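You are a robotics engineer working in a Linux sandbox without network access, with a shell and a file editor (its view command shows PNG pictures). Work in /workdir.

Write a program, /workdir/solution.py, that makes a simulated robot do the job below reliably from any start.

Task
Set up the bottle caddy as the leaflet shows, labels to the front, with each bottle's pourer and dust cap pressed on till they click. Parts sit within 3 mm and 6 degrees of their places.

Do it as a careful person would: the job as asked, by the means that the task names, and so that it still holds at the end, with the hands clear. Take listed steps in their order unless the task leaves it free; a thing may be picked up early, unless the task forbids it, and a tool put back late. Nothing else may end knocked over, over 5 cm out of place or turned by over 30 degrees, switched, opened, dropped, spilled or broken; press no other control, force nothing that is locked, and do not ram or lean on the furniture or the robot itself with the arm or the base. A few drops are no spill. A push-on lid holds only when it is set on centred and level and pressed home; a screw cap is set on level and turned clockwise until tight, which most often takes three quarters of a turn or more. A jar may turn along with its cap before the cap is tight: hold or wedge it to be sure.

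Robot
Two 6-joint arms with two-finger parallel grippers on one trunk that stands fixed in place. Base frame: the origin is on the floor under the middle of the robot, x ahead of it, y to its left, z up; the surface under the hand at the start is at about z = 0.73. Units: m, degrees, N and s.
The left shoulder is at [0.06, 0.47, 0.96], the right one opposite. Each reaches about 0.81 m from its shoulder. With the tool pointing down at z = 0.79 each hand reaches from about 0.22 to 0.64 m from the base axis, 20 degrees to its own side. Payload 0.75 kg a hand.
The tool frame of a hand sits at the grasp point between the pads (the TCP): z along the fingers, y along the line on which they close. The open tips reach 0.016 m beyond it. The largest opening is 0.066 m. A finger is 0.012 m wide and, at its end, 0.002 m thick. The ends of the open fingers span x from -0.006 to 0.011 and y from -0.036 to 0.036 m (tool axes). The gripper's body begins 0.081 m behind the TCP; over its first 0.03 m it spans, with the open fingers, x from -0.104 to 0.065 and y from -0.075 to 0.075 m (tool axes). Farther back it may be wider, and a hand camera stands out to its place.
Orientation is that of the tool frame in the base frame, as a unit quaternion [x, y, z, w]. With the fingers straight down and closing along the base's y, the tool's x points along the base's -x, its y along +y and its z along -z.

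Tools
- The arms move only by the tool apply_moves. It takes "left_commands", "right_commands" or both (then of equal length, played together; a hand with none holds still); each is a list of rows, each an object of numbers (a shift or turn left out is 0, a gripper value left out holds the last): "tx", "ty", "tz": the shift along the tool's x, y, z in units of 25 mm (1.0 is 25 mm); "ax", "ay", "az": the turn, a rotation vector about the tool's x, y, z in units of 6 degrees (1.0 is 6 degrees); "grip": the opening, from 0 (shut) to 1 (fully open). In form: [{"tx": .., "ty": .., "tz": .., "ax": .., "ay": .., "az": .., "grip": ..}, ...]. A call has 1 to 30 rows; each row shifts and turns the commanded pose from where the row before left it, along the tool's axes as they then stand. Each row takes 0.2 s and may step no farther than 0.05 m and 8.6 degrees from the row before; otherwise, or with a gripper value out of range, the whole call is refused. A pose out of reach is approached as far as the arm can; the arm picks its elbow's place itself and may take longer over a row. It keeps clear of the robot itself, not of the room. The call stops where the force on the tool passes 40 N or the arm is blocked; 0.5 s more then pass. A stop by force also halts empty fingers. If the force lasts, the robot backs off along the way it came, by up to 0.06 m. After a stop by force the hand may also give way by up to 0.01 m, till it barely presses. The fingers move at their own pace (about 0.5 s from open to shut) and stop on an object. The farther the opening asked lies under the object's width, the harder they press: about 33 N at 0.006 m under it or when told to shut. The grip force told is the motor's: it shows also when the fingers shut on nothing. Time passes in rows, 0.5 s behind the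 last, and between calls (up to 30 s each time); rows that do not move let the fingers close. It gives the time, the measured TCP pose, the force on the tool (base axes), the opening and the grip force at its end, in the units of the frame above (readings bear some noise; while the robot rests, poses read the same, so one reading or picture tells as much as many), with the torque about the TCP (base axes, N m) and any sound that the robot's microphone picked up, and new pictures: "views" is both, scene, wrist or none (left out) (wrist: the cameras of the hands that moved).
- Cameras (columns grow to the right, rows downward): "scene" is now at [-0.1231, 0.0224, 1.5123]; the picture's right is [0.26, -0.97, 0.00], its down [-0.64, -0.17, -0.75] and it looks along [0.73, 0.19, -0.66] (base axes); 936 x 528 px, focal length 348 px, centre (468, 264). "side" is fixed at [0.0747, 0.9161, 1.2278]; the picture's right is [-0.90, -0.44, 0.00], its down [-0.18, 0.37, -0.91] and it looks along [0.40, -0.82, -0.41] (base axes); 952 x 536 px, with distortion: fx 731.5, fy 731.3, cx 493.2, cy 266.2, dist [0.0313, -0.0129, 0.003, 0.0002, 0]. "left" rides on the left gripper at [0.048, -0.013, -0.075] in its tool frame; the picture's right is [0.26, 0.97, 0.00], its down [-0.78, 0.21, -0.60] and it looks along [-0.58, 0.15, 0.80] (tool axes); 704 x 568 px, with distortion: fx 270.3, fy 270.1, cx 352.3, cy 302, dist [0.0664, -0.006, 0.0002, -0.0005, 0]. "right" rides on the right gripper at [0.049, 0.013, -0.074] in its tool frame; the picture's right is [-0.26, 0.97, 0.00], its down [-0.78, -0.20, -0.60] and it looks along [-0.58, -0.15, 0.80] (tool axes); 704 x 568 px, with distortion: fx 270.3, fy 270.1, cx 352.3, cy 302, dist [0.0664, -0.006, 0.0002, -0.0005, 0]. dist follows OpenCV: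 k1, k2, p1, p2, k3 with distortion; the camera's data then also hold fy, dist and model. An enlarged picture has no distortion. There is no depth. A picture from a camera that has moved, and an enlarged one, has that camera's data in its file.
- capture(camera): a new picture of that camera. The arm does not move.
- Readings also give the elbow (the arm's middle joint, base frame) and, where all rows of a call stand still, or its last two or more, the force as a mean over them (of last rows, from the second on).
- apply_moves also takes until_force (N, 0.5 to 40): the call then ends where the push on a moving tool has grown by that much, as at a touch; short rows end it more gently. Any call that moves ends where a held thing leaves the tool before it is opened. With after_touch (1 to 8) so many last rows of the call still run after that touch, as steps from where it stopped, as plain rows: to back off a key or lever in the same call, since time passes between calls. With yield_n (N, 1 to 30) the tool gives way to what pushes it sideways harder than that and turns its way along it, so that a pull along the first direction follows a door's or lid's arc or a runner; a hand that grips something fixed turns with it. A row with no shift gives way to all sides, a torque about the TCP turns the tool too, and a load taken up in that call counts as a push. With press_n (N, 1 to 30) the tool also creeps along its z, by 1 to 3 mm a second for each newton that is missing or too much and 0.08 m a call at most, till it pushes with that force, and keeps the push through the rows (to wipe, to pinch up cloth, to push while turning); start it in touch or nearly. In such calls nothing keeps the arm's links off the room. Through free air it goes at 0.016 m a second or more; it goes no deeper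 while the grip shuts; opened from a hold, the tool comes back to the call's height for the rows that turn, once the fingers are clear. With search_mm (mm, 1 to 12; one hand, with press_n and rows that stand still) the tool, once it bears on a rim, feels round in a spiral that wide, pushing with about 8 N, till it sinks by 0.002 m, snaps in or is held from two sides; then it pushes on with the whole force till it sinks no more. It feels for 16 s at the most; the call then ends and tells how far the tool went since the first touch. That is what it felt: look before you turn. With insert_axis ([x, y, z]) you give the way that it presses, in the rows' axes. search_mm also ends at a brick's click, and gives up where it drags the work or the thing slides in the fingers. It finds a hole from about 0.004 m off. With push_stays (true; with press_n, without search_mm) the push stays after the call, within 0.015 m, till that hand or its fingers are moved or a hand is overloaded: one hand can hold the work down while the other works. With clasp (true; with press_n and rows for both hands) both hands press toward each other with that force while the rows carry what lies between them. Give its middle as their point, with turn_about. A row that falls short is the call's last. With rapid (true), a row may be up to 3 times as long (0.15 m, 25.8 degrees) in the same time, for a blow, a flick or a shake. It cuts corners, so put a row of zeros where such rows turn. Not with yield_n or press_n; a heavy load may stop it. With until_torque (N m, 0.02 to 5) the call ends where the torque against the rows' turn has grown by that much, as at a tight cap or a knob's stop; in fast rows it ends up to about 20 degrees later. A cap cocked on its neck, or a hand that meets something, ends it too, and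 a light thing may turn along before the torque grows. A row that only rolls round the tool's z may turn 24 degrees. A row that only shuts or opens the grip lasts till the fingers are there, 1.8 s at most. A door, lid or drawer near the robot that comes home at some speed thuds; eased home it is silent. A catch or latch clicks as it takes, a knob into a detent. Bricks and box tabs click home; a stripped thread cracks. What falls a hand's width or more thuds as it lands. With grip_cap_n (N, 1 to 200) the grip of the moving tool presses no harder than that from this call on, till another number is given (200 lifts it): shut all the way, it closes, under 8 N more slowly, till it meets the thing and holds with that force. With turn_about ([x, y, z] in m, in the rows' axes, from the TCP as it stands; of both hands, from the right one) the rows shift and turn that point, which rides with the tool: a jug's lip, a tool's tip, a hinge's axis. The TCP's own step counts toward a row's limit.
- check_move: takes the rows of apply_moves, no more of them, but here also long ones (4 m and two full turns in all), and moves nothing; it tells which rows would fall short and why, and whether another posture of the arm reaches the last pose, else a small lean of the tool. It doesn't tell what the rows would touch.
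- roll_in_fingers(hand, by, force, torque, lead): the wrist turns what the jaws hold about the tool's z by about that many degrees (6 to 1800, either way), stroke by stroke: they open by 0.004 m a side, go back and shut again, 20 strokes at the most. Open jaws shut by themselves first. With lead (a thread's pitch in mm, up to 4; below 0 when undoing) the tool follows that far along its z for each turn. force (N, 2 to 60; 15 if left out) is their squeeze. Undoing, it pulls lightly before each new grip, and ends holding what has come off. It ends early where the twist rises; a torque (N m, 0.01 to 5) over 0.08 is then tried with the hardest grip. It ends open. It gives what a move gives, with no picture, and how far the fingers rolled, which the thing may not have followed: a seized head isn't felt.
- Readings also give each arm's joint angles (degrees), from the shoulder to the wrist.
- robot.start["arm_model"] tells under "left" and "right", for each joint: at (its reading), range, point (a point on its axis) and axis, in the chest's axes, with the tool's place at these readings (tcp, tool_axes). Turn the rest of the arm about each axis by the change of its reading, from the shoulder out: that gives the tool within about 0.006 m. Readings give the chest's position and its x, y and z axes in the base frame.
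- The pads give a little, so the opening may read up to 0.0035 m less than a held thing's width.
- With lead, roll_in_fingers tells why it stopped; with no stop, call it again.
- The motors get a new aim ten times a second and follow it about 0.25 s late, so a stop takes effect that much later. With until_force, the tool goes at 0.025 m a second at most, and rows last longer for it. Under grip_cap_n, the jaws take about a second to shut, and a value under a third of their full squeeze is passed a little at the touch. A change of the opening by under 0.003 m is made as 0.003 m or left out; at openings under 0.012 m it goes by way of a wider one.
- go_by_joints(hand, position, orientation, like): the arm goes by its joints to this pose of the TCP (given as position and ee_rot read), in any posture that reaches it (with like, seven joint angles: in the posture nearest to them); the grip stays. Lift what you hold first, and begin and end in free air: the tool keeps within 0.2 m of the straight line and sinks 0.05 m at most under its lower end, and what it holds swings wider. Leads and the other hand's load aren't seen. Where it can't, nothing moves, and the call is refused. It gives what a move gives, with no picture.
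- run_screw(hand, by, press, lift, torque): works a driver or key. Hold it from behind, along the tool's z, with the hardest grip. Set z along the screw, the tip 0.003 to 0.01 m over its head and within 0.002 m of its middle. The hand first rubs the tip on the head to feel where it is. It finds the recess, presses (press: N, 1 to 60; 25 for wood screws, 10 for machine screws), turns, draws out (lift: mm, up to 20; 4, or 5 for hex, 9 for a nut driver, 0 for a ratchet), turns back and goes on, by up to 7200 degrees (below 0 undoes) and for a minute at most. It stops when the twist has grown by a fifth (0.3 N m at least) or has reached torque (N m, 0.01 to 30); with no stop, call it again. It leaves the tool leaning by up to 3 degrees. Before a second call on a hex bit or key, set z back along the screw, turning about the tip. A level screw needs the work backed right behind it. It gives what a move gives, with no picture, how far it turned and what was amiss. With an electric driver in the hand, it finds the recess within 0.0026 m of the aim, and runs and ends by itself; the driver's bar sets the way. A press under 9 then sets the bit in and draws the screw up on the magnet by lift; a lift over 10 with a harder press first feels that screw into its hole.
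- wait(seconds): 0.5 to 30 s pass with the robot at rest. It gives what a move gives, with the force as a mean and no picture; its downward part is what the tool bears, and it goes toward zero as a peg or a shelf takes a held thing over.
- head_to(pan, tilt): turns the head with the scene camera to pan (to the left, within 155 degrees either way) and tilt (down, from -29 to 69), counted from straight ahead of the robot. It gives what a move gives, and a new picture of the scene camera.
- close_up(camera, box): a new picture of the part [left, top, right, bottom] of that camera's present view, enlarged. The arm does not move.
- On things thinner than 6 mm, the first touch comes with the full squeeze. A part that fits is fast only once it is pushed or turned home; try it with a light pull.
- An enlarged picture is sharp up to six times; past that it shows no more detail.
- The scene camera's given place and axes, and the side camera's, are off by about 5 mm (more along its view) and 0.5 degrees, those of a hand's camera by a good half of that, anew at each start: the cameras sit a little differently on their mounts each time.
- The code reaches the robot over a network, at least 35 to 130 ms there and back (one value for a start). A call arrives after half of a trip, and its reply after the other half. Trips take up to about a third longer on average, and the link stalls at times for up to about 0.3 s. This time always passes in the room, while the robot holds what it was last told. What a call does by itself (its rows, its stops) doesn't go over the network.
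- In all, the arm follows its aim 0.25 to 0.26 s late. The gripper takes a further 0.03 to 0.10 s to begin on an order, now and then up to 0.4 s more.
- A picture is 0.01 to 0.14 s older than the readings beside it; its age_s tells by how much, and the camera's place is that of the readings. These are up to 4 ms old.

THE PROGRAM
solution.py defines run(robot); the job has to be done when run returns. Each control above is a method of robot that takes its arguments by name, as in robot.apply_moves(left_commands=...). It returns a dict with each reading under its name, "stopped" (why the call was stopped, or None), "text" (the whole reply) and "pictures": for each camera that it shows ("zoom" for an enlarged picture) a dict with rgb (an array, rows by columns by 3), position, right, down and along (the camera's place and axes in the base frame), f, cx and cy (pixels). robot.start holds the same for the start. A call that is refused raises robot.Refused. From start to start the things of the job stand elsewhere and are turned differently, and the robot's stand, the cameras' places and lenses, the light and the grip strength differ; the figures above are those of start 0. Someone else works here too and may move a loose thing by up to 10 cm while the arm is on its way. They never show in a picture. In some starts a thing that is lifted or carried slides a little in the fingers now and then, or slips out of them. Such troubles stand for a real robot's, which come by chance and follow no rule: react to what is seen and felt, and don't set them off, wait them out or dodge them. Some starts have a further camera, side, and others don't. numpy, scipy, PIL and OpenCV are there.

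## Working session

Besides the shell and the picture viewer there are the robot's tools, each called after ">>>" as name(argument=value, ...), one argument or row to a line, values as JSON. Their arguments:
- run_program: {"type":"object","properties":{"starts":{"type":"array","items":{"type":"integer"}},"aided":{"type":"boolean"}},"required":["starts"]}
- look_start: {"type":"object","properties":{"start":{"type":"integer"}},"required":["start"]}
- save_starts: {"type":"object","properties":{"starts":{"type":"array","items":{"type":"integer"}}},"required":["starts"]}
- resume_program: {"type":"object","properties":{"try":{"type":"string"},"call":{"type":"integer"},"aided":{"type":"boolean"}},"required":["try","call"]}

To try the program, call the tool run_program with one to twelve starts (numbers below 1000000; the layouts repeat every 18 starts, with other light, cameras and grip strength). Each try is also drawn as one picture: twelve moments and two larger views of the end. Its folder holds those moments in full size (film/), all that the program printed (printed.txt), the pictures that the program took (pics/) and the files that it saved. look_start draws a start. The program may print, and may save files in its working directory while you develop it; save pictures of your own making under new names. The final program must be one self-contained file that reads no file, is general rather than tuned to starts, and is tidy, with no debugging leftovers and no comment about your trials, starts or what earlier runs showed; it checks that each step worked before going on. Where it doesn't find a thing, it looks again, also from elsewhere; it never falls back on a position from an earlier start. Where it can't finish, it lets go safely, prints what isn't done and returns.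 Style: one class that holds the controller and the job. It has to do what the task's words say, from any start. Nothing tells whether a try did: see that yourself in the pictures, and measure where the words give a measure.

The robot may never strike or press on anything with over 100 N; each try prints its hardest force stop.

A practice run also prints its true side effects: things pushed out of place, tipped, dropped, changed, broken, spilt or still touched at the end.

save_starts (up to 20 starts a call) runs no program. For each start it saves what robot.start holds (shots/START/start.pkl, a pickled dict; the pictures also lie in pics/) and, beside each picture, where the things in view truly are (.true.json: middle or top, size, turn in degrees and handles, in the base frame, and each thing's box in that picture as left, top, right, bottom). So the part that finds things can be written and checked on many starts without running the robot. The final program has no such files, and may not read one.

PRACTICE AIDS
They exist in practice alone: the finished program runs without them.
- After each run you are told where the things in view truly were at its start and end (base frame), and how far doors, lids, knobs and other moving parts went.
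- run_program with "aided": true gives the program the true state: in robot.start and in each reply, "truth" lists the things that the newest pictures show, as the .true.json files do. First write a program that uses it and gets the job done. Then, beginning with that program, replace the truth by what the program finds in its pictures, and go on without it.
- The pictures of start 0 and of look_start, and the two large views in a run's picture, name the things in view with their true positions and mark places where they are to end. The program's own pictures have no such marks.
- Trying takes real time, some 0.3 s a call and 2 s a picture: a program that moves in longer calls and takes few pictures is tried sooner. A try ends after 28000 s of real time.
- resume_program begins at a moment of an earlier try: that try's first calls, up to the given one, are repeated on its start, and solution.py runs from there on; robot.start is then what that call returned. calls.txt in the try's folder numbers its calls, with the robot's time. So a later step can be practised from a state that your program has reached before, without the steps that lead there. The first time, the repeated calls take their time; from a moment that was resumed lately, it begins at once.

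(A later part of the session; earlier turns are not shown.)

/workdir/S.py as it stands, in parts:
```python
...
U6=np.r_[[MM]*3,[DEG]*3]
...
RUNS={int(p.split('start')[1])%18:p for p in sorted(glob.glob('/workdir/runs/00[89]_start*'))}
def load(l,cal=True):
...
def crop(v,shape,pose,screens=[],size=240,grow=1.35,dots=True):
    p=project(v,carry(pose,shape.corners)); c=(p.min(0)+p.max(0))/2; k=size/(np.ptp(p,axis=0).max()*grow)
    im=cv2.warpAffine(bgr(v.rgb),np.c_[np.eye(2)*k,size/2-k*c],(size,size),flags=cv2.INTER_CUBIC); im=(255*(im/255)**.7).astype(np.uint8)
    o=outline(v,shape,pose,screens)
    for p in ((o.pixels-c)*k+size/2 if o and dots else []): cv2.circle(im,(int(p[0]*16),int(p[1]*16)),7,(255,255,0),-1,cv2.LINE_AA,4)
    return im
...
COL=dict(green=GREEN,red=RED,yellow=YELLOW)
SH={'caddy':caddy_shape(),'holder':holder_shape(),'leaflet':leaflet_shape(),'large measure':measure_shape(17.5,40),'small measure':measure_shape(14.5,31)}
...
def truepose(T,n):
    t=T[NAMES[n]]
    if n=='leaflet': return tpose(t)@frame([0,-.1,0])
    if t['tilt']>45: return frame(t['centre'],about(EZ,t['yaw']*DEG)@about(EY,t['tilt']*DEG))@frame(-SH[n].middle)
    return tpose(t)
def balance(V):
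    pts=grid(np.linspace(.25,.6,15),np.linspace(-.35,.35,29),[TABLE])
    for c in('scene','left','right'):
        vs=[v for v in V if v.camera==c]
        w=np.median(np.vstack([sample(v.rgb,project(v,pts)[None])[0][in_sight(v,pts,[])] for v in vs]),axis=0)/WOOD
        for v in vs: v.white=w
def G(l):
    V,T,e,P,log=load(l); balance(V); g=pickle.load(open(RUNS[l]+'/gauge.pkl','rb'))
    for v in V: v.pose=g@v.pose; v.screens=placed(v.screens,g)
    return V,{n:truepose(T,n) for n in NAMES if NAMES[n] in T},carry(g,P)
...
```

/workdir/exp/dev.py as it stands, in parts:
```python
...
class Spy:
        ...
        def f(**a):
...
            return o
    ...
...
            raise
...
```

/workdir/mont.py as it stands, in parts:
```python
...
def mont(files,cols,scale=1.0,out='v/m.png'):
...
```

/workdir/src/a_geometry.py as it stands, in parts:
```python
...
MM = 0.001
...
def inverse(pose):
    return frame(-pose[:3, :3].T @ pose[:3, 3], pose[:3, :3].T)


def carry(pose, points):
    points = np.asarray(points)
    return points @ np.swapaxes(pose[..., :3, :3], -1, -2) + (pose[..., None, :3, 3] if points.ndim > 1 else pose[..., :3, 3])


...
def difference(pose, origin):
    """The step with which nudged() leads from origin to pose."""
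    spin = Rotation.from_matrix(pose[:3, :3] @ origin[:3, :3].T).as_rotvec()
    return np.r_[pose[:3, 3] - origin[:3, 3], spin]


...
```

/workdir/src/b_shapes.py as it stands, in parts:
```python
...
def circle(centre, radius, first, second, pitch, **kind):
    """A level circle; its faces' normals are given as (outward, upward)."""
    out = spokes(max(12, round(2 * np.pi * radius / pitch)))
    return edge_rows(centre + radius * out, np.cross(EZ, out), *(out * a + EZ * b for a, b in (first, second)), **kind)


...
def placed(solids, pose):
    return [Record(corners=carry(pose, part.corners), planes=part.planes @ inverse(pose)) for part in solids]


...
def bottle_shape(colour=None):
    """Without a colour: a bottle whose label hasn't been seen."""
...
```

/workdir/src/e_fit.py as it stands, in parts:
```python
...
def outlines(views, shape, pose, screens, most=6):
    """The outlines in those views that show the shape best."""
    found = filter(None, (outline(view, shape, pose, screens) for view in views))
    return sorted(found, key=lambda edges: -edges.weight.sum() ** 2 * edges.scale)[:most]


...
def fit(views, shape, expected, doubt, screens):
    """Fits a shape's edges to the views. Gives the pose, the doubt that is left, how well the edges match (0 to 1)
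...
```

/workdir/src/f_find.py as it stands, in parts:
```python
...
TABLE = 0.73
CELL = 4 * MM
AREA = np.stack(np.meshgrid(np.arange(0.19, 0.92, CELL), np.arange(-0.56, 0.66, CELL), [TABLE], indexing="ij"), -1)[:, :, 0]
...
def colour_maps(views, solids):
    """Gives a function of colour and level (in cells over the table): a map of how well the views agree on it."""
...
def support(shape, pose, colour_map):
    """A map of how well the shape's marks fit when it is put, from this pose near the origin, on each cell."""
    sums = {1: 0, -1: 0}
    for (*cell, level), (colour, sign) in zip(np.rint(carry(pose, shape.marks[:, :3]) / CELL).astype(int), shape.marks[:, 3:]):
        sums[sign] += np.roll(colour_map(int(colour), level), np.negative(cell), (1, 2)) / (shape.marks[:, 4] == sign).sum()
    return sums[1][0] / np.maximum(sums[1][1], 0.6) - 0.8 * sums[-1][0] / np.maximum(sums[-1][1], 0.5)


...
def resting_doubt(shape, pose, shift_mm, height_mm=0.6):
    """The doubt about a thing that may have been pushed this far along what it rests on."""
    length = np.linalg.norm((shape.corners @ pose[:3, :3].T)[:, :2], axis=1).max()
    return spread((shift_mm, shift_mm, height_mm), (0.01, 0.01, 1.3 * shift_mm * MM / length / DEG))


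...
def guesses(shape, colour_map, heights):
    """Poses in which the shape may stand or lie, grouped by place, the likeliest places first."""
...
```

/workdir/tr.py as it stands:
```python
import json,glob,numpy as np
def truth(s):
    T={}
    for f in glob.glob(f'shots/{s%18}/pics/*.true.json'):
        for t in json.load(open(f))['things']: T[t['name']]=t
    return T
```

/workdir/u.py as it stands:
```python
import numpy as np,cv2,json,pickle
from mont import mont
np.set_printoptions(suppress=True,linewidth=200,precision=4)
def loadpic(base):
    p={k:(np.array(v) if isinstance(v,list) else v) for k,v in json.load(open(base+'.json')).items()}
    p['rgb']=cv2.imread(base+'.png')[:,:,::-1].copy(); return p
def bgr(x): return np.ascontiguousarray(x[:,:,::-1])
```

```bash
                if all(np.linalg.norm(pose[:3, 3] - other[:3, 3]) > 20 * MM for other in done):
                    done.append(pose)
                    yield carry(pose, 65 * MM * EZ) + 23 * MM * side, side, 0.19
        for point in grid((0.58, 0.36), (0.35, 0.05, -0.25), [TABLE + 0.05]):
            yield point, EZ, 0.26

    def search(self, views, needed):
        """Finds the things whose places aren't known; as long as a needed one is missing, a hand looks from elsewhere."""
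        self.unread = []
        for lookout in itertools.chain([None], self.lookouts()):
            if lookout:
                obstacles = self.obstacles() + UNEXPLORED[:1 if self.leaflet.pose is not None else 2]
                options = [option for hand in SIDES for option in vantages(self.cameras[hand], *lookout, self.solids(), obstacles)
                           if not self.arms[hand].held]
                if not options:
                    continue
                _, hand, q = max(options, key=lambda option: option[0])
                self.grip(hand, WIDEST)
                self.travel(hand, q, obstacles)
                views = views + [self.look(hand)]
                self.park(hand, obstacles)
            for thing in self.things:
                if thing.pose is None and not self.holding(thing):
                    self.note(thing, self.find(thing, views))
            if all(thing.pose is not None or self.holding(thing) for thing in needed):
                return

    def survey(self, needed):
        """Checks with the scene camera that all things still are where they were, and searches for those that aren't."""
        for hand in SIDES:
            self.park(hand, self.obstacles())
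        views, needed = [self.look("scene", zone) for zone in SURVEY_ZONES], list(needed)
        for thing in [thing for thing in self.things if thing.pose is not None]:
            if thing.pose is not None:
                found = fit(views, thing.shape, thing.pose, resting_doubt(thing.shape, thing.pose, 1.5), self.solids(thing))
                if found and found.sight > 0.6 and not found.good:
                    self.note(thing, None)
            needed.append(thing)
        views, self.clues = views + self.clues, []
        self.search(views, needed)

    def confirm(self, hand, thing, views, shift_mm):
        """Measures anew where a thing is that the hand has come up to."""
        shape = thing.shape
        found = best_fit(views, shape, look_alikes(shape, thing.pose), shift_mm, self.solids(thing))
        self.note(thing, found and found.pose)
        if not found:
            self.clues = [self.look(hand)]
            raise Setback(f"the {thing.name} isn't where it was")

    # ------------------------------------------------------------ handling parts

    def holding(self, thing):
        """The hand that holds the thing, if one does."""
        return next((hand for hand, arm in self.arms.items() if arm.held and arm.held.thing is thing), None)

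    def check_grip(self, hand):
        arm = self.arms[hand]
        if arm.held and self.gap(hand) < arm.held.shape.grasp.width - 6 * MM:
            name, arm.held, arm.load = arm.held.thing.name, None, 0.0
            raise Setback(f"the {name} isn't in the fingers")

    def check_hold(self, hand, views):
        """Measures how the part sits in the fingers: as it was taken, or slid along and turned about the pads."""
        self.check_grip(hand)
        held, tool = self.arms[hand].held, self.tool(hand)
        pose = tool @ held.pose
        to_origin = lever(pose[:3, 3] - carry(tool, held.shape.grasp.pads))
        doubts = [spread((0.8, 0.4, 0.8), (0.4, 0.8, 0.4), tool[:3, :3]) + spread(0, (0, 0, 2), pose[:3, :3]),
                  spread((4, 0.4, 4), (0.4, 9, 0.4), tool[:3, :3]) + spread(0, (0, 0, 8), pose[:3, :3])]
        firm, slid = (fit(views, held.shape, pose, to_origin @ doubt @ to_origin.T, self.solids(held.thing)) for doubt in doubts)
        found = slid if not firm or slid and slid.match > firm.match + 0.05 else firm
        if found:
            held.pose = inverse(tool) @ found.pose

    def pick(self, thing, goals, skip):
        """Takes a part with a grip that leads on to one of the goals. Returns where to bring it next."""
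        shape, up = thing.shape, hover_height(thing.shape) * EZ
        legs = list(transfers(shape, thing.pose, goals, self.obstacles(thing)))
        if not legs:
            raise Setback(f"no grip brings the {thing.name} to its place")
        leg, planned = legs[min(skip, len(legs) - 1)], squared(shape, thing.pose)
        hand, arm = leg.hand, self.arms[leg.hand]
        self.grip(hand, shape.grasp.opening)
        self.travel(hand, joints_for(hand, shifted(leg.take, up)), self.obstacles())
        self.confirm(hand, thing, self.close_looks([hand, "scene"], (shape, thing.pose)), 3)
        take = squared(shape, thing.pose) @ inverse(leg.held.pose)
        change = difference(squared(shape, thing.pose), planned)
        if np.linalg.norm(change[:3]) > 8 * MM or np.linalg.norm(change[3:]) > 15 * DEG:
            raise Setback(f"the {thing.name} needs another grip")
        aim = self.descend(hand, take, shape.grasp.pads, 0.7 * MM)
        self.grip(hand, 0)
        grip = inverse(self.tool(hand)) @ squared(shape, thing.pose)
        if abs(self.gap(hand) + 1.3 * MM - shape.grasp.width) > 3.5 * MM:
            raise Setback(f"the fingers missed the {thing.name}")
        arm.held = Record(thing=thing, shape=shape, pose=shifted(grip, -carry(grip, shape.grasp.point)[1] * EY))
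        arm.load = 2.0 if shape.kind == "bottle" else 0.0
        self.note(thing, None)
        thing.clicked = thing.was_seated = False
        self.slide(hand, shifted(take, up), 4 * MM)
        self.check_hold(hand, self.close_looks([hand], (shape, self.tool(hand) @ arm.held.pose)))
        return leg.stop

    def bring(self, hand, stops):
        """Carries the held part to hover over one of the stops. Returns that stop and the tool's pose for it."""
        arm = self.arms[hand]
        for stop, tool in ways_down(hand, arm.held, stops, arm.target, self.obstacles()):
            goal = joints_for(hand, shifted(tool, hover_height(arm.held.shape) * EZ))
            if find_route(hand, arm.target, goal, self.gap(hand), arm.held, self.obstacles()) is not None:
                self.travel(hand, goal, self.obstacles())
                return stop, tool
        raise Setback(f"the {arm.held.thing.name} can't be brought there as it is held")

    def line_up(self, hand, stops=None):
        """Hovers with the held part over its seat, or over one of the stops, as both are seen to be from there."""
        held = self.arms[hand].held
        thing, base = held.thing, held.thing.base
        for _ in range(4):
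            stop, tool = self.bring(hand, stops or [self.seat(thing)])
            planned = tool @ held.pose
            subjects = [(held.shape, self.tool(hand) @ held.pose)] + ([] if stops else [(base.shape, base.pose)])
            views = self.close_looks([hand, "scene"], *subjects)
            self.check_hold(hand, views)
            if not stops:
                self.confirm(hand, base, views, 1.5)
                planned = self.seat(thing) @ inverse(stop) @ planned
            change = difference(planned @ inverse(held.pose), tool)
            if np.linalg.norm(change[:3]) < 5 * MM and np.linalg.norm(change[3:]) < 4 * DEG:
                return planned
        raise Setback(f"the {thing.name} doesn't keep still in the fingers")

    def enter(self, hand, aim, depth):
        """Lowers the held part into its seat, feeling around where it catches on the rim. aim is the tool's pose there."""
        held = self.arms[hand].held
        tip, entry = held.pose[:3, 3], held.shape.entry

        def height():
            self.check_grip(hand)
            return carry(self.tool(hand), tip)[2] - depth

        for offset in np.vstack([np.zeros(3), 1.5 * MM * spokes(4), 3 * MM * spokes(6)]):
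            self.slide(hand, shifted(aim, offset + (entry - 10 * MM) * EZ), 2.5 * MM)
            if height() < entry - 5 * MM:
                break
            self.slide(hand, shifted(aim, offset + (entry + 3 * MM) * EZ))
        else:
            raise Setback(f"the {held.thing.name} doesn't enter its seat")
        for beyond in (0, 3 * MM, 6 * MM):
            self.slide(hand, shifted(aim, offset - beyond * EZ), 2.5 * MM)
            if height() > 1.5 * MM - beyond:
                break
        if height() > 5 * MM:
            raise Setback(f"the {held.thing.name} sticks above its seat")

    def press(self, hand, point):
        """Pushes straight down, harder and harder, until there is a click; then eases off. Tells whether there was one."""
        arm, q = self.arms[hand], self.joints(hand)
        start, trim = carry(self.tool(hand), point), np.zeros(6)
        for force in np.arange(12, 39, 2.0):
            if "snap" in self.heard:
                break
            self.drive(hand, [q + trim + weight_torques(hand, q, force, 0) / STIFFNESS])
            miss = start - carry(self.tool(hand), point)
            if miss[2] > 7 * MM or np.linalg.norm(miss[:2]) > 6 * MM or np.linalg.norm(self.reply[f"{hand}_force"]) > 37:
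                break
            trim += 0.7 * self.correction(hand, point, miss * (1, 1, 0), 1)
        q = self.joints(hand)
        arm.target, arm.trimmed, arm.trim, arm.trend = q, q, np.zeros(6), np.zeros(6)
        self.drive(hand, [q + weight_torques(hand, q, share * force, 0) / STIFFNESS for share in (0.7, 0.4, 0.15)])
        return "snap" in self.heard

    def let_go(self, hand):
        """Opens the fingers, rises clear of the part, and looks whether it stands as it was left."""
        arm, tool = self.arms[hand], self.tool(hand)
        held, arm.held, arm.load = arm.held, None, 0.0
        self.grip(hand, held.shape.grasp.opening)
        self.slide(hand, shifted(tool, hover_height(held.shape) * EZ))

    def set_down(self, hand, stops):
        """Leaves the held part on the table."""
        held = self.arms[hand].held
        pose = self.line_up(hand, stops)
        tool, point = pose @ inverse(held.pose), held.pose[:3, 3]
        aim = self.descend(hand, shifted(tool, 4 * MM * EZ), point, 1.2 * MM)
        self.slide(hand, shifted(aim, -7 * MM * EZ), 2 * MM)
        self.note(held.thing, pose)
        self.let_go(hand)
        self.confirm(hand, held.thing, self.close_looks([hand, "scene"], (held.shape, pose)), 3)

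    def insert(self, hand):
        """Puts the held part on its seat; a pourer or a cap is pressed on in the same grip."""
        held = self.arms[hand].held
        thing, pose = held.thing, self.line_up(hand)
        tool, tip, above = pose @ inverse(held.pose), held.pose[:3, 3], (held.shape.entry + 4 * MM) * EZ
        aim = self.descend(hand, shifted(tool, above), tip, 0.5 * MM)
        self.heard = ""
        self.enter(hand, shifted(aim, -above), pose[2, 3])
        clicked = thing.base is not self.caddy and self.press(hand, held.shape.grasp.pads)
        self.note(thing, self.seat(thing))
        self.let_go(hand)
        thing.clicked, thing.was_seated = clicked and "pop" not in self.heard, True
        self.inspect(hand, thing)

    def inspect(self, hand, thing):
        """Looks whether a part is on its seat."""
        views = self.close_looks([hand, "scene"], (thing.shape, thing.pose), (thing.base.shape, thing.base.pose))
        self.confirm(hand, thing.base, views, 1.5)
        self.confirm(hand, thing, views, 1.5)

    def press_home(self, thing):
        """Presses a pourer or cap that sits loosely on its seat with the fingertips: on the collar, or on the top."""
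        shape, seat = thing.shape, self.seat(thing)
        gap, top = (14 * MM, 35 * MM) if shape.kind == "pourer" else (0, 24 * MM)
        tilts = np.arange(-54, 55, 6)[:, None] * DEG
        axes, tips = tool_axes(HEADINGS, tilts), (16 * EZ + (2.5 + 5 * np.sign(tilts)) * EX) * MM
        tools = frame(carry(seat, top * EZ) - np.einsum("thij,tj->thi", axes, tips), axes)
        costs = np.array([tool_costs(hand, shape, tools, self.obstacles(thing)) for hand in SIDES])
        if not np.isfinite(costs.min()):
            raise Setback(f"no hand gets at the {thing.name} to press it")
        side, tilt, heading = np.unravel_index(costs.argmin(), costs.shape)
        hand, tool, up = list(SIDES)[side], tools[tilt, heading], hover_height(shape) * EZ
        self.grip(hand, shape.grasp.opening)
        self.travel(hand, joints_for(hand, shifted(tool, up)), self.obstacles())
        self.inspect(hand, thing)
        tool = shifted(tool, thing.pose[:3, 3] - seat[:3, 3])
        aim = self.descend(hand, shifted(tool, 5 * MM * EZ), tips[tilt], 0.6 * MM)
        self.grip(hand, gap)
        self.heard = ""
        self.slide(hand, shifted(aim, -7 * MM * EZ), 2 * MM)
        thing.clicked = self.press(hand, tips[tilt])
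        self.slide(hand, shifted(tool, 6 * MM * EZ))
        self.grip(hand, shape.grasp.opening)
        self.slide(hand, shifted(tool, up))
        self.inspect(hand, thing)

    def back_off(self):
        """After a setback: frees empty fingers, and lifts the hands straight out of whatever they are close to."""
        for hand, arm in self.arms.items():
            with contextlib.suppress(Setback):
                self.check_grip(hand)
            with contextlib.suppress(Setback):
                if not arm.held and self.reply[f"{hand}_grasp_force"] > 3:
                    self.grip(hand, self.gap(hand) + 16 * MM)
                if abs(arm.target - posture(hand, PARK)).max() > 5 * DEG:
                    self.slide(hand, tool_pose(hand, raised(hand, arm.target, self.tool(hand)[2, 3] + 45 * MM, 0)))

    # ------------------------------------------------------------ the steps

    def move(self, thing, goals=None, skip=0):
        """Brings a part one leg nearer to its seat, or to one of the goals."""
        seat = self.seat(thing)
        stop = seat if self.holding(thing) else self.pick(thing, goals or [seat], skip)
        hand = self.holding(thing)
        arm = self.arms[hand]
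        if not ways_down(hand, arm.held, [stop], arm.target, self.obstacles()) or stop is seat and goals:
            self.put_aside(hand)
        elif stop is seat:
            self.insert(hand)
        else:
            self.set_down(hand, [stop])

    def put_aside(self, hand):
        """Leaves the held part on any free spot of the table."""
        self.set_down(hand, [stop for stop, _ in relay_stops(self.arms[hand].held.shape, True, self.obstacles())])

    def done(self, thing):
        return thing.seated and (thing.base is self.caddy or thing.clicked)

    def shut_in(self):
        """The parts that can be taken now, but no longer once the bottles stand in the caddy with all that goes on them."""
        towers = [part for bottle in self.steps[0] for part in placed(TOWER + bottle.shape.solids, self.seat(bottle))]
        return [thing for step in self.steps[1:] for thing in step if thing.pose is not None and not thing.seated
                and grasp_costs(thing.shape, thing.pose, self.obstacles(thing, *self.steps[0]) + towers).min()
                > grasp_costs(thing.shape, thing.pose, self.obstacles(thing)).min() + RELAY_COST]

    def advance(self, thing):
        """Does the next thing that a part needs."""
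        for hand, arm in self.arms.items():
            if arm.held and (arm.held.thing is not thing or thing.setbacks % 3 == 2):
                return self.put_aside(hand)
        if thing.shape.kind == "bottle" and not thing.setbacks:
            for other in self.shut_in():
                return self.move(other, [frame(spot) for spot in free_spots(self.obstacles())])
        return self.press_home(thing) if thing.seated else self.move(thing, skip=3 * (thing.setbacks // 2))

    def next_part(self):
        """The part to see to next: of the first step that isn't complete, and one that hasn't been given up."""
        for step in self.steps:
            due = [thing for thing in step if not self.done(thing)]
            if due:
                def rank(thing):
                    return thing.setbacks // 2, self.seat(thing)[1, 3] * (1 if thing.base is self.caddy else -1)

                return min((thing for thing in due if thing.setbacks < MOST_SETBACKS and thing.base.pose is not None),
                           key=rank, default=None)
        return None

    def work(self):
        self.search(self.calibrate(), self.things)
        thing = self.caddy
        for _ in range(MOST_ROUNDS):
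            try:
                self.survey([self.caddy, thing])
                thing = self.next_part()
                if not thing:
                    return
                if thing.pose is None and not self.holding(thing):
                    raise Setback(f"the {thing.name} isn't found")
                self.advance(thing)
            except Setback as setback:
                print(f"Trying again: {setback}.")
                thing.setbacks += 1
                self.back_off()

    def run(self):
        try:
            self.work()
        except Setback as setback:
            print(f"Giving up: {setback}.")
        for hand, arm in self.arms.items():
            with contextlib.suppress(Setback):
                if arm.held:
                    self.put_aside(hand)
                self.park(hand, self.obstacles())
        undone = [thing.name for step in self.steps for thing in step if not self.done(thing)]
        print(f"Not done: {', '.join(undone)}." if undone else "The caddy is set up.")


def run(robot):
    CaddyJob(robot).run()
EOF
cat > /tmp/e.py <<'EOF'
from ed import *
sub('a_','import functools','import contextlib\nimport functools')
sub('h_','seated=False, clicked=False)','seated=False, was_seated=False, clicked=False, setbacks=0)',
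'''NIMBLENESS = np.array([0.12, 0.08, 0.15, 1, 1, 0.1])
''','''NIMBLENESS = np.array([0.12, 0.08, 0.15, 1, 1, 0.1])
TOWER = [solid(rings((14.5, 128), (14.5, 143), (7.5, 189)))]
MOST_SETBACKS, MOST_ROUNDS = 8, 70
''')
sub('g_','def vantages(lens, point, toward, distance, obstacles):','def vantages(lens, point, toward, distance, screens, obstacles):','point[None], obstacles, 2 * MM)','point[None], screens, 2 * MM)')
EOF
./py /tmp/e.py
cat > exp/dev.py <<'EOF'

import pickle,time,re,traceback,sys
np.set_printoptions(suppress=True,linewidth=200,precision=1,sign=' ')
U6=np.r_[[MM]*3,[DEG]*3]
NAMES={'caddy':'bottle caddy','holder':'pourer holder','leaflet':'leaflet','green bottle':'square vermouth bottle','red bottle':'square red bitter bottle','yellow bottle':'square pimento dram bottle','large measure':'large thimble measure','small measure':'small thimble measure',**{c+' pourer':c+' pourer' for c in('green','red','yellow')},**{c+' cap':c+' dust cap' for c in('green','red','yellow')}}
def pack(v):
    d=dict(vars(v)); d['screens']=[]; d['rgb']=cv2.imencode('.jpg',v.rgb,[cv2.IMWRITE_JPEG_QUALITY,95,cv2.IMWRITE_JPEG_SAMPLING_FACTOR,cv2.IMWRITE_JPEG_SAMPLING_FACTOR_444])[1]; return d
D=Record(V=[],log=[],fits=[],lines=[],depth=0,T={},n=0,t=0,states=[],job=None)
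def f1(v): return '['+' '.join('%.1f'%x for x in np.ravel(v))+']'
def say(*a): D.lines.append(f'{D.n:4d} {D.t:5.0f} '+' '*D.depth+' '.join(f1(x) if isinstance(x,np.ndarray) else '%.2f'%x if isinstance(x,(float,np.floating)) else str(x) for x in a))
class Spy:
    def __init__(s,r): s.r=r; s.start=r.start; s.Refused=r.Refused
    def __getattr__(s,k):
        def f(**a):
            o=getattr(s.r,k)(**a); D.n+=1; D.t=o.get('time_s',D.t)
            for t in o.get('truth') or []: D.T[t['name']]=dict(t,call=D.n)
            D.log.append((D.n,k,{x:y for x,y in o.items() if x not in('pictures','truth')}))
            for x in('heard','stopped'):
                if o.get(x): say('>>',x,o[x])
            return o
        return f
_fit=fit
def fit(views,shape,expected,doubt,screens):
    r=_fit(views,shape,expected,doubt,screens); j=D.job
    n=next((t.name for t in j.things if t.shape is shape),'plain bottle'); f=sys._getframe(1)
    while f.f_code.co_name not in('confirm','check_hold','survey','find','level','inspect','glance'): f=f.f_back
    why=f.f_code.co_name; why=f.f_back.f_back.f_code.co_name if why=='confirm' else why
    D.fits.append(dict(call=D.n,name=n,why=why,views=[v.id for v in views],expected=expected,doubt=doubt,r=r and vars(r),things={**{t.name:t.pose for t in j.things if t.pose is not None},**{a.held.thing.name:j.tool(h)@a.held.pose for h,a in j.arms.items() if a.held}},truth=D.T.get(NAMES.get(n))))
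    if why not in('survey','find','level','glance') or (why in('survey','glance') and r and not r.good):
        t=D.T.get(NAMES.get(n)); tx=['true-fit',(np.array(t['centre'])-carry(r.pose,shape.middle))/MM,'yaw %.0f tilt %.0f'%(wrap(t['yaw']*DEG-np.arctan2(r.pose[1,0],r.pose[0,0]))/DEG*(shape.turns>0),t['tilt'])] if t and r and D.n-t['call']<3 else []
        say('fit#%d'%(len(D.fits)-1),why,n,*([difference(r.pose,expected)/U6,'m',r.match,'t',r.tint,'s',r.sight] if r else ['none']),*tx)
    return r
def traced(name,quiet=False):
    inner=getattr(CaddyJob,name)
    def f(s,*a,**k):
        if not quiet: say(name,*[x if isinstance(x,str) else x.name for x in a if isinstance(x,str) or hasattr(x,'name')])
        D.depth+=not quiet
        try: return inner(s,*a,**k)
        except Setback as e:
            if not hasattr(e,'said'): e.said=1; say('!! SETBACK',e)
            raise
        finally: D.depth-=not quiet
    setattr(CaddyJob,name,f)
for _n in('pick','insert','set_down','press_home','put_aside','back_off','enter','press'): traced(_n)
for _n in('confirm','advance','survey','calibrate'): traced(_n,True)
class J(CaddyJob):
    def look(s,*a):
        v=super().look(*a); v.id=len(D.V); v.call=D.n; D.V.append(pack(v)); return v
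    def find(s,t,views):
        n=len(D.fits); p=super().find(t,views); r=next((f['r'] for f in D.fits[n:] if f['r'] and f['r']['pose'] is p),None)
        say('find',t.name,f'#{n}-{len(D.fits)}',*(['NONE'] if p is None else [p[:3,3]/MM,'up',p[2,2],'m',r and r['match'],'t',r and r['tint']])); return p
    def settle(s,h,pose,point,*a,**k):
        n=D.n; r=super().settle(h,pose,point,*a,**k); say('settle',D.n-n,(carry(s.tool(h),point)-carry(pose,point))/MM,difference(s.tool(h),pose)[3:]/DEG,'tilt %.0f'%(np.arctan2(-pose[2,0],-pose[2,2])/DEG),'q3 %.0f'%(s.joints(h)[2]/DEG)); return r
    def drive(s,h,*a,**k):
        super().drive(h,*a,**k); f=sys._getframe(1)
        while f.f_code.co_name in('follow','slide'): f=f.f_back
        w=f.f_code.co_name; arm=s.arms[h]
        if w=='press': say('at',(carry(s.tool(h),f.f_locals['point'])-f.f_locals['start'])/MM,'push',f.f_locals.get('force'),'F',np.array(s.reply[h+'_force']),'gap',s.gap(h)/MM)
        if w=='enter': say('at',((s.tool(h)@arm.held.pose)[:3,3]-s.seat(arm.held.thing)[:3,3])/MM,'F',np.array(s.reply[h+'_force']),'gap',s.gap(h)/MM)
    def grip(s,h,g):
        super().grip(h,g)
        if g==0: say('shut',s.gap(h)/MM,s.reply[h+'_grasp_force'])
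    def survey(s,*a):
        D.states.append(dict(call=D.n,things={t.name:{k:v for k,v in vars(t).items() if k not in('shape','base')} for t in s.things},span=list(s.span),arms={h:{k:(v.copy() if hasattr(v,'copy') else v) for k,v in vars(a).items() if k!='held'} for h,a in s.arms.items()}))
        return super().survey(*a)
def run(robot):
    t0=time.time(); j=D.job=J(Spy(robot))
    try: j.run()
    except Exception: say(traceback.format_exc()); print(traceback.format_exc()[-700:])
    print('calls',D.n,'sim',D.t,'real',round(time.time()-t0),'cpu',round(time.process_time()))
    open('log.txt','w').write('\n'.join(D.lines)+'\n')
    pickle.dump(dict(V=D.V,log=D.log,fits=D.fits,states=D.states,errors=j.errors,cameras={c:pack(v) for c,v in j.cameras.items()}),open('data.pkl','wb'))
EOF
./build.sh exp/dev.py; cat build.sh
cat > exp/s1.py <<'EOF'
from S import *
import sys,time
class O(CaddyJob):
    def __init__(s,V,e):
        st=pickle.load(open('shots/0/start.pkl','rb')); super().__init__(Record(start=st)); s.errors=e
        s.cameras={c:next(v for v in V if v.camera==c) for c in e}
    def close_looks(s,*a): return []
    def lookouts(s): return []
for l in range(int(sys.argv[1]),18,2):
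    V,T,e,P,log=load(l); balance(V); j=O(V,e); t=time.time(); j.level(V); [j.aimed(v) for v in V]; j.search(V,j.things); s=f'{l} {time.time()-t:.0f}s'
    g=truepose(T,'caddy')@inverse(j.caddy.pose)
    for th in j.things:
        tp=truepose(T,th.name)
        if th.pose is None: s+=f' | {th.name} NONE'; continue
        p=g@th.pose; d=np.linalg.norm(carry(p,th.shape.middle)-carry(tp,th.shape.middle))/MM
        a=abs(wrap(difference(p,tp)[5]*th.shape.turns))/th.shape.turns if th.shape.turns else np.arccos(min(1,abs(p[:3,2]@tp[:3,2]) if tp[2,2]<.5 else p[2,2]))
        if d>4+4*(th.name=='leaflet') or a>5*DEG: s+=f' | {th.name} {d:.0f}mm {a/DEG:.0f}d'
    print(s,flush=True)
EOF
(./py exp/s1.py 0 > /tmp/o0 2>&1 & ./py exp/s1.py 1 > /tmp/o1 2>&1; wait); cat /tmp/o0 /tmp/o1
```

```text
1728 solution.py
#!/bin/bash
# usage: build.sh [extra files]  -> solution.py
cat src/*.py "$@" > solution.py; python3 -m py_compile solution.py && wc -l solution.py
0 42s | green bottle NONE | red bottle NONE | green pourer 8mm 0d
2 43s | green cap 2mm 180d
4 38s | red bottle NONE | yellow bottle NONE
6 39s | yellow pourer 8mm 0d | red cap 1mm 180d
8 39s | green bottle NONE
10 36s
12 40s | green bottle NONE | yellow pourer 7mm 0d | yellow cap NONE
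14 49s | green bottle NONE | yellow pourer 8mm 0d
16 44s | green bottle NONE | yellow cap 2mm 180d
1 39s | green bottle NONE | yellow pourer 47mm 90d | red cap 2mm 180d
3 41s
5 37s | green bottle NONE
7 38s | green bottle NONE | red cap 4mm 1d
9 37s
11 38s | green bottle NONE
13 38s | green bottle NONE
15 43s
17 46s | yellow cap 3mm 30d
```

```bash
cd /workdir && cat > exp/s2.py <<'EOF'
from S import *
import sys
ORDER=['leaflet','caddy','holder']+[c+' '+k for k in('bottle','pourer') for c in COL]+['large measure','small measure']+[c+' cap' for c in COL]
ims=[]
for a in sys.argv[1:]:
    l,n=a.split(':'); V,TP,P=G(int(l)); known={k:placed(SH[k].solids,TP[k]) for k in ORDER[:ORDER.index(n)]}; scr=sum(known.values(),[])
    sh=bottle_shape() if 'bottle' in n else SH[n]; print(a)
    ex=sum([v for k,v in known.items() if not(k in('holder','caddy') and sh.kind in('pourer','cap'))],[])
    for g in guesses(sh,colour_maps(V,ex),[.008,0] if sh.kind=='pourer' else [0]):
        s=''
        for p in g:
            r=fit(V,sh,p,resting_doubt(sh,p,6),scr); d=lambda p:np.linalg.norm(carry(p,sh.middle)-carry(TP[n],sh.middle))/MM
            if r: s+=' | up%.0f %.0f>%.0f m%.2f t%.2f'%(p[2,2],d(p),d(r.pose),r.match,r.tint)
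        print('  ',s)
    r=fit(V,sh,TP[n],resting_doubt(sh,TP[n],1),scr); print('   true',r.match,r.tint)
    ims+=[crop(e.view,sh,r.pose,scr,190,1.4) for e in outlines(V,sh,r.pose,scr)]
mont(ims,6,1,'v/a.png')
EOF
./py exp/s2.py "0:green bottle" "11:green bottle" "4:yellow bottle" "12:yellow cap" "2:green cap" "17:yellow cap" "1:yellow pourer"
```

```text
0:green bottle
    | up1 169>166 m0.49 t0.95 | up1 169>166 m0.55 t0.97 | up1 169>166 m0.54 t0.97 | up0 177>167 m0.15 t0.90 | up0 177>172 m0.24 t0.77
    | up1 117>125 m0.43 t0.66 | up1 117>124 m0.48 t0.64 | up1 117>124 m0.39 t0.63
    | up1 617>612 m0.18 t0.97 | up1 617>614 m0.16 t0.98 | up1 617>610 m0.16 t0.97 | up0 624>612 m0.22 t0.94 | up0 624>609 m0.19 t0.97
    | up1 311>316 m0.25 t0.98 | up1 311>316 m0.14 t0.98 | up1 311>315 m0.15 t0.97 | up0 328>315 m0.27 t0.95 | up0 328>345 m0.24 t0.97
   true 0.40530842763113106 0.7301320248774977
11:green bottle
    | up1 116>119 m0.52 t0.90 | up1 116>119 m0.49 t0.90 | up1 116>119 m0.41 t0.90
    | up1 251>256 m0.29 t0.88 | up1 251>254 m0.27 t0.88 | up1 251>255 m0.30 t0.88 | up0 270>273 m0.20 t0.87 | up0 270>277 m0.27 t0.72
    | up1 118>121 m0.56 t0.69 | up1 118>121 m0.53 t0.68 | up1 118>120 m0.43 t0.68
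    | up1 420>422 m0.10 t0.99 | up1 420>421 m0.09 t0.99 | up1 420>422 m0.10 t0.99 | up0 439>435 m0.23 t0.89 | up0 439>441 m0.22 t0.98
    | up0 350>342 m0.11 t0.81 | up0 350>358 m0.11 t0.50
   true 0.48795265539424504 0.6043001411267999
4:yellow bottle
    | up1 408>407 m0.15 t0.98 | up1 408>408 m0.12 t0.95 | up1 408>409 m0.14 t0.94
    | up1 602>597 m0.10 t0.94 | up1 602>596 m0.08 t0.94 | up1 602>605 m0.06 t0.94
    | up1 10>1 m0.55 t0.61 | up1 10>2 m0.49 t0.61 | up1 10>1 m0.54 t0.55
    | up1 621>630 m0.12 t0.93 | up1 621>621 m0.12 t0.95 | up1 621>623 m0.12 t0.94 | up0 619>605 m0.21 t0.95 | up0 619>616 m0.14 t0.98 | up0 640>640 m0.13 t0.96 | up0 640>628 m0.24 t0.91
    | up0 458>457 m0.18 t0.96 | up0 458>450 m0.15 t0.94
   true 0.5317787116204844 0.553732325477076
12:yellow cap
    | up1 6>7 m0.21 t0.74 | up0 3>1 m0.72 t0.99 | up0 3>1 m0.76 t0.99 | up-1 6>7 m0.26 t0.83
    | up1 830>836 m0.23 t0.68 | up0 838>842 m0.26 t0.66 | up0 838>844 m0.26 t0.62 | up-1 830>835 m0.26 t0.73
    | up0 339>338 m0.46 t0.50 | up0 339>334 m0.54 t0.50
   true 0.7494427409259085 0.9928700458513547
2:green cap
    | up1 4>2 m0.60 t0.98 | up0 6>8 m0.42 t0.86 | up0 6>10 m0.41 t0.81 | up-1 4>2 m0.50 t0.98
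   
   
   true 0.5802153128344232 0.9794626987143739
17:yellow cap
    | up1 6>10 m0.24 t0.79 | up0 4>3 m0.38 t0.96 | up0 4>3 m0.36 t0.98 | up-1 6>9 m0.25 t0.86
    | up1 824>831 m0.32 t0.80 | up0 828>832 m0.29 t0.76 | up0 828>831 m0.29 t0.78 | up-1 824>827 m0.35 t0.78
    | up0 319>320 m0.48 t0.50 | up0 319>320 m0.94 t0.50 | up-1 328>336 m0.53 t0.50
   true 0.6870494621884261 0.9857279119426257
1:yellow pourer
    | up1 8>7 m0.43 t0.98 | up1 1>1 m0.56 t0.91 | up0 30>30 m0.21 t0.50 | up0 30>31 m0.19 t0.50
    | up1 708>710 m0.21 t0.80 | up0 729>727 m0.29 t0.79 | up0 729>712 m0.27 t0.76 | up1 700>701 m0.16 t0.54
    | up0 179>186 m0.17 t0.52 | up0 179>195 m0.19 t0.55 | up1 171>171 m0.13 t0.46
    | up1 157>166 m0.21 t0.77
   true 0.5607678532323609 0.9037332473432317
```

View /workdir/v/a.png

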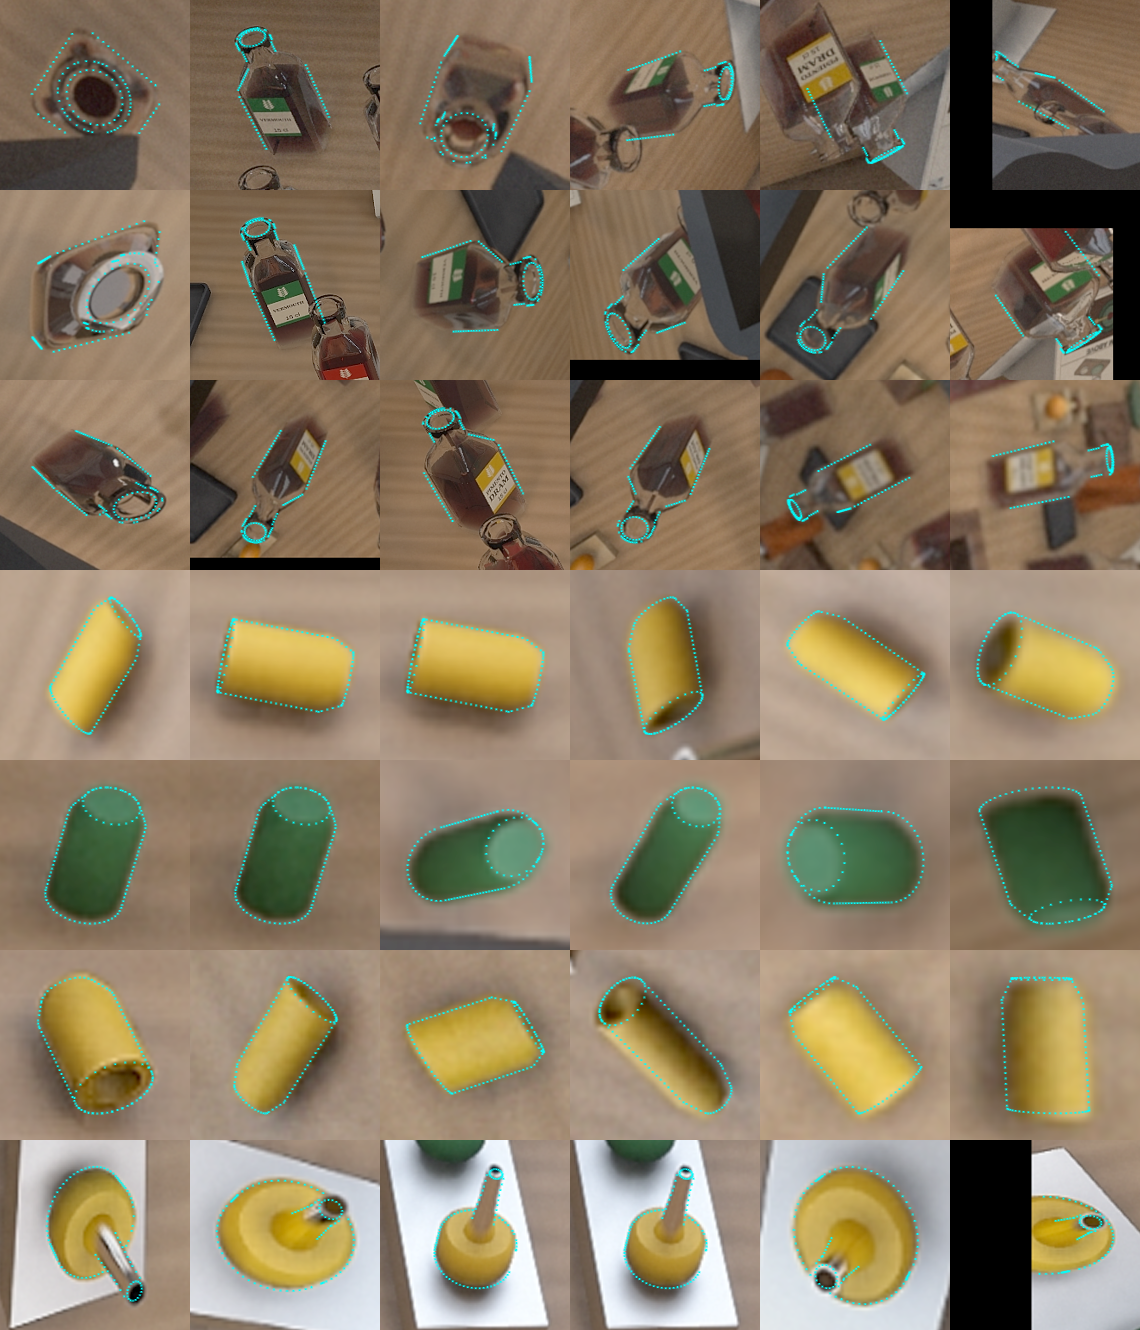

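```bash
cd /workdir && cat > exp/s3.py <<'EOF'
from S import *
ims=[]
B=bottle_shape()
for l in (0,4,12,1,11,16):
    V,T,e,P,log=load(l); balance(V); g=pickle.load(open(RUNS[l]+'/gauge.pkl','rb')); sh=SH['caddy']; tp=inverse(g)@truepose(T,'caddy')
    fits=[fit(V,sh,p,resting_doubt(sh,p,6,5),[]) for ps in guesses(sh,colour_maps(V,[]),[0]) for p in ps]
    b=max(filter(None,fits),key=lambda f:f.match); c=fit(V,sh,b.pose,resting_doubt(sh,b.pose,2,3),[]); print(l,(tp[2,3]-TABLE)/MM,difference(b.pose,tp)/U6,b.match,difference(c.pose,tp)/U6,c.match)
    V,TP,P=G(l); known=sum([placed(SH[k].solids,TP[k]) for k in('leaflet','caddy','holder')],[])
    for vs in (V,V[:3]):
        m=support(B,np.eye(4),colour_maps(vs,known)); im=cv2.applyColorMap(np.uint8(np.clip(m,0,1)*255),cv2.COLORMAP_JET)
        for c in COL: cv2.circle(im,tuple(np.int32((TP[c+' bottle'][:2,3]-AREA[0,0,:2])/CELL)[::-1].tolist()),10,(255,255,255))
        ims.append(im[::-1,::-1])
mont(ims,4,1.2,'v/a.png')
EOF
./py exp/s3.py
```

```text
0 -4.273845681745048 [ 0.0797  0.0156 -0.2411  0.0015 -0.0009 -0.3719] 0.7211185416819959 [ 0.083   0.0114 -0.2667  0.0029 -0.0019 -0.3711] 0.7216322427021445
4 4.524247011850835 [-0.0007 -0.1412  0.0671 -0.0008 -0.0009 -0.4833] 0.7273341374988931 [-0.0114 -0.154   0.0949 -0.0015 -0.0017 -0.4836] 0.727787402383669
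12 -1.5581439582399437 [-0.0139 -0.1421  0.0889  0.0018 -0.     -0.1307] 0.6138988456407868 [-0.0326 -0.1731  0.0847  0.0036 -0.0001 -0.1261] 0.6145925442000564
1 -5.105235671051256 [-0.0247  0.0425 -0.1491 -0.0007  0.001  -0.4781] 0.6949168750439431 [-0.0125  0.0493 -0.1807 -0.0014  0.002  -0.4763] 0.6956193062732376
11 -0.9262158801170983 [-0.0306 -0.039  -0.0695 -0.0006 -0.0002 -0.2037] 0.555814092690407 [-0.0375 -0.0535 -0.0705 -0.0011 -0.0003 -0.2043] 0.5561160229088975
16 -1.9864503600743877 [ 0.1425 -0.0485 -0.0406 -0.0019  0.0009  0.1843] 0.6104867317522974 [ 0.1545 -0.0091 -0.0555 -0.0037  0.0019  0.1933] 0.6105990020248302
```

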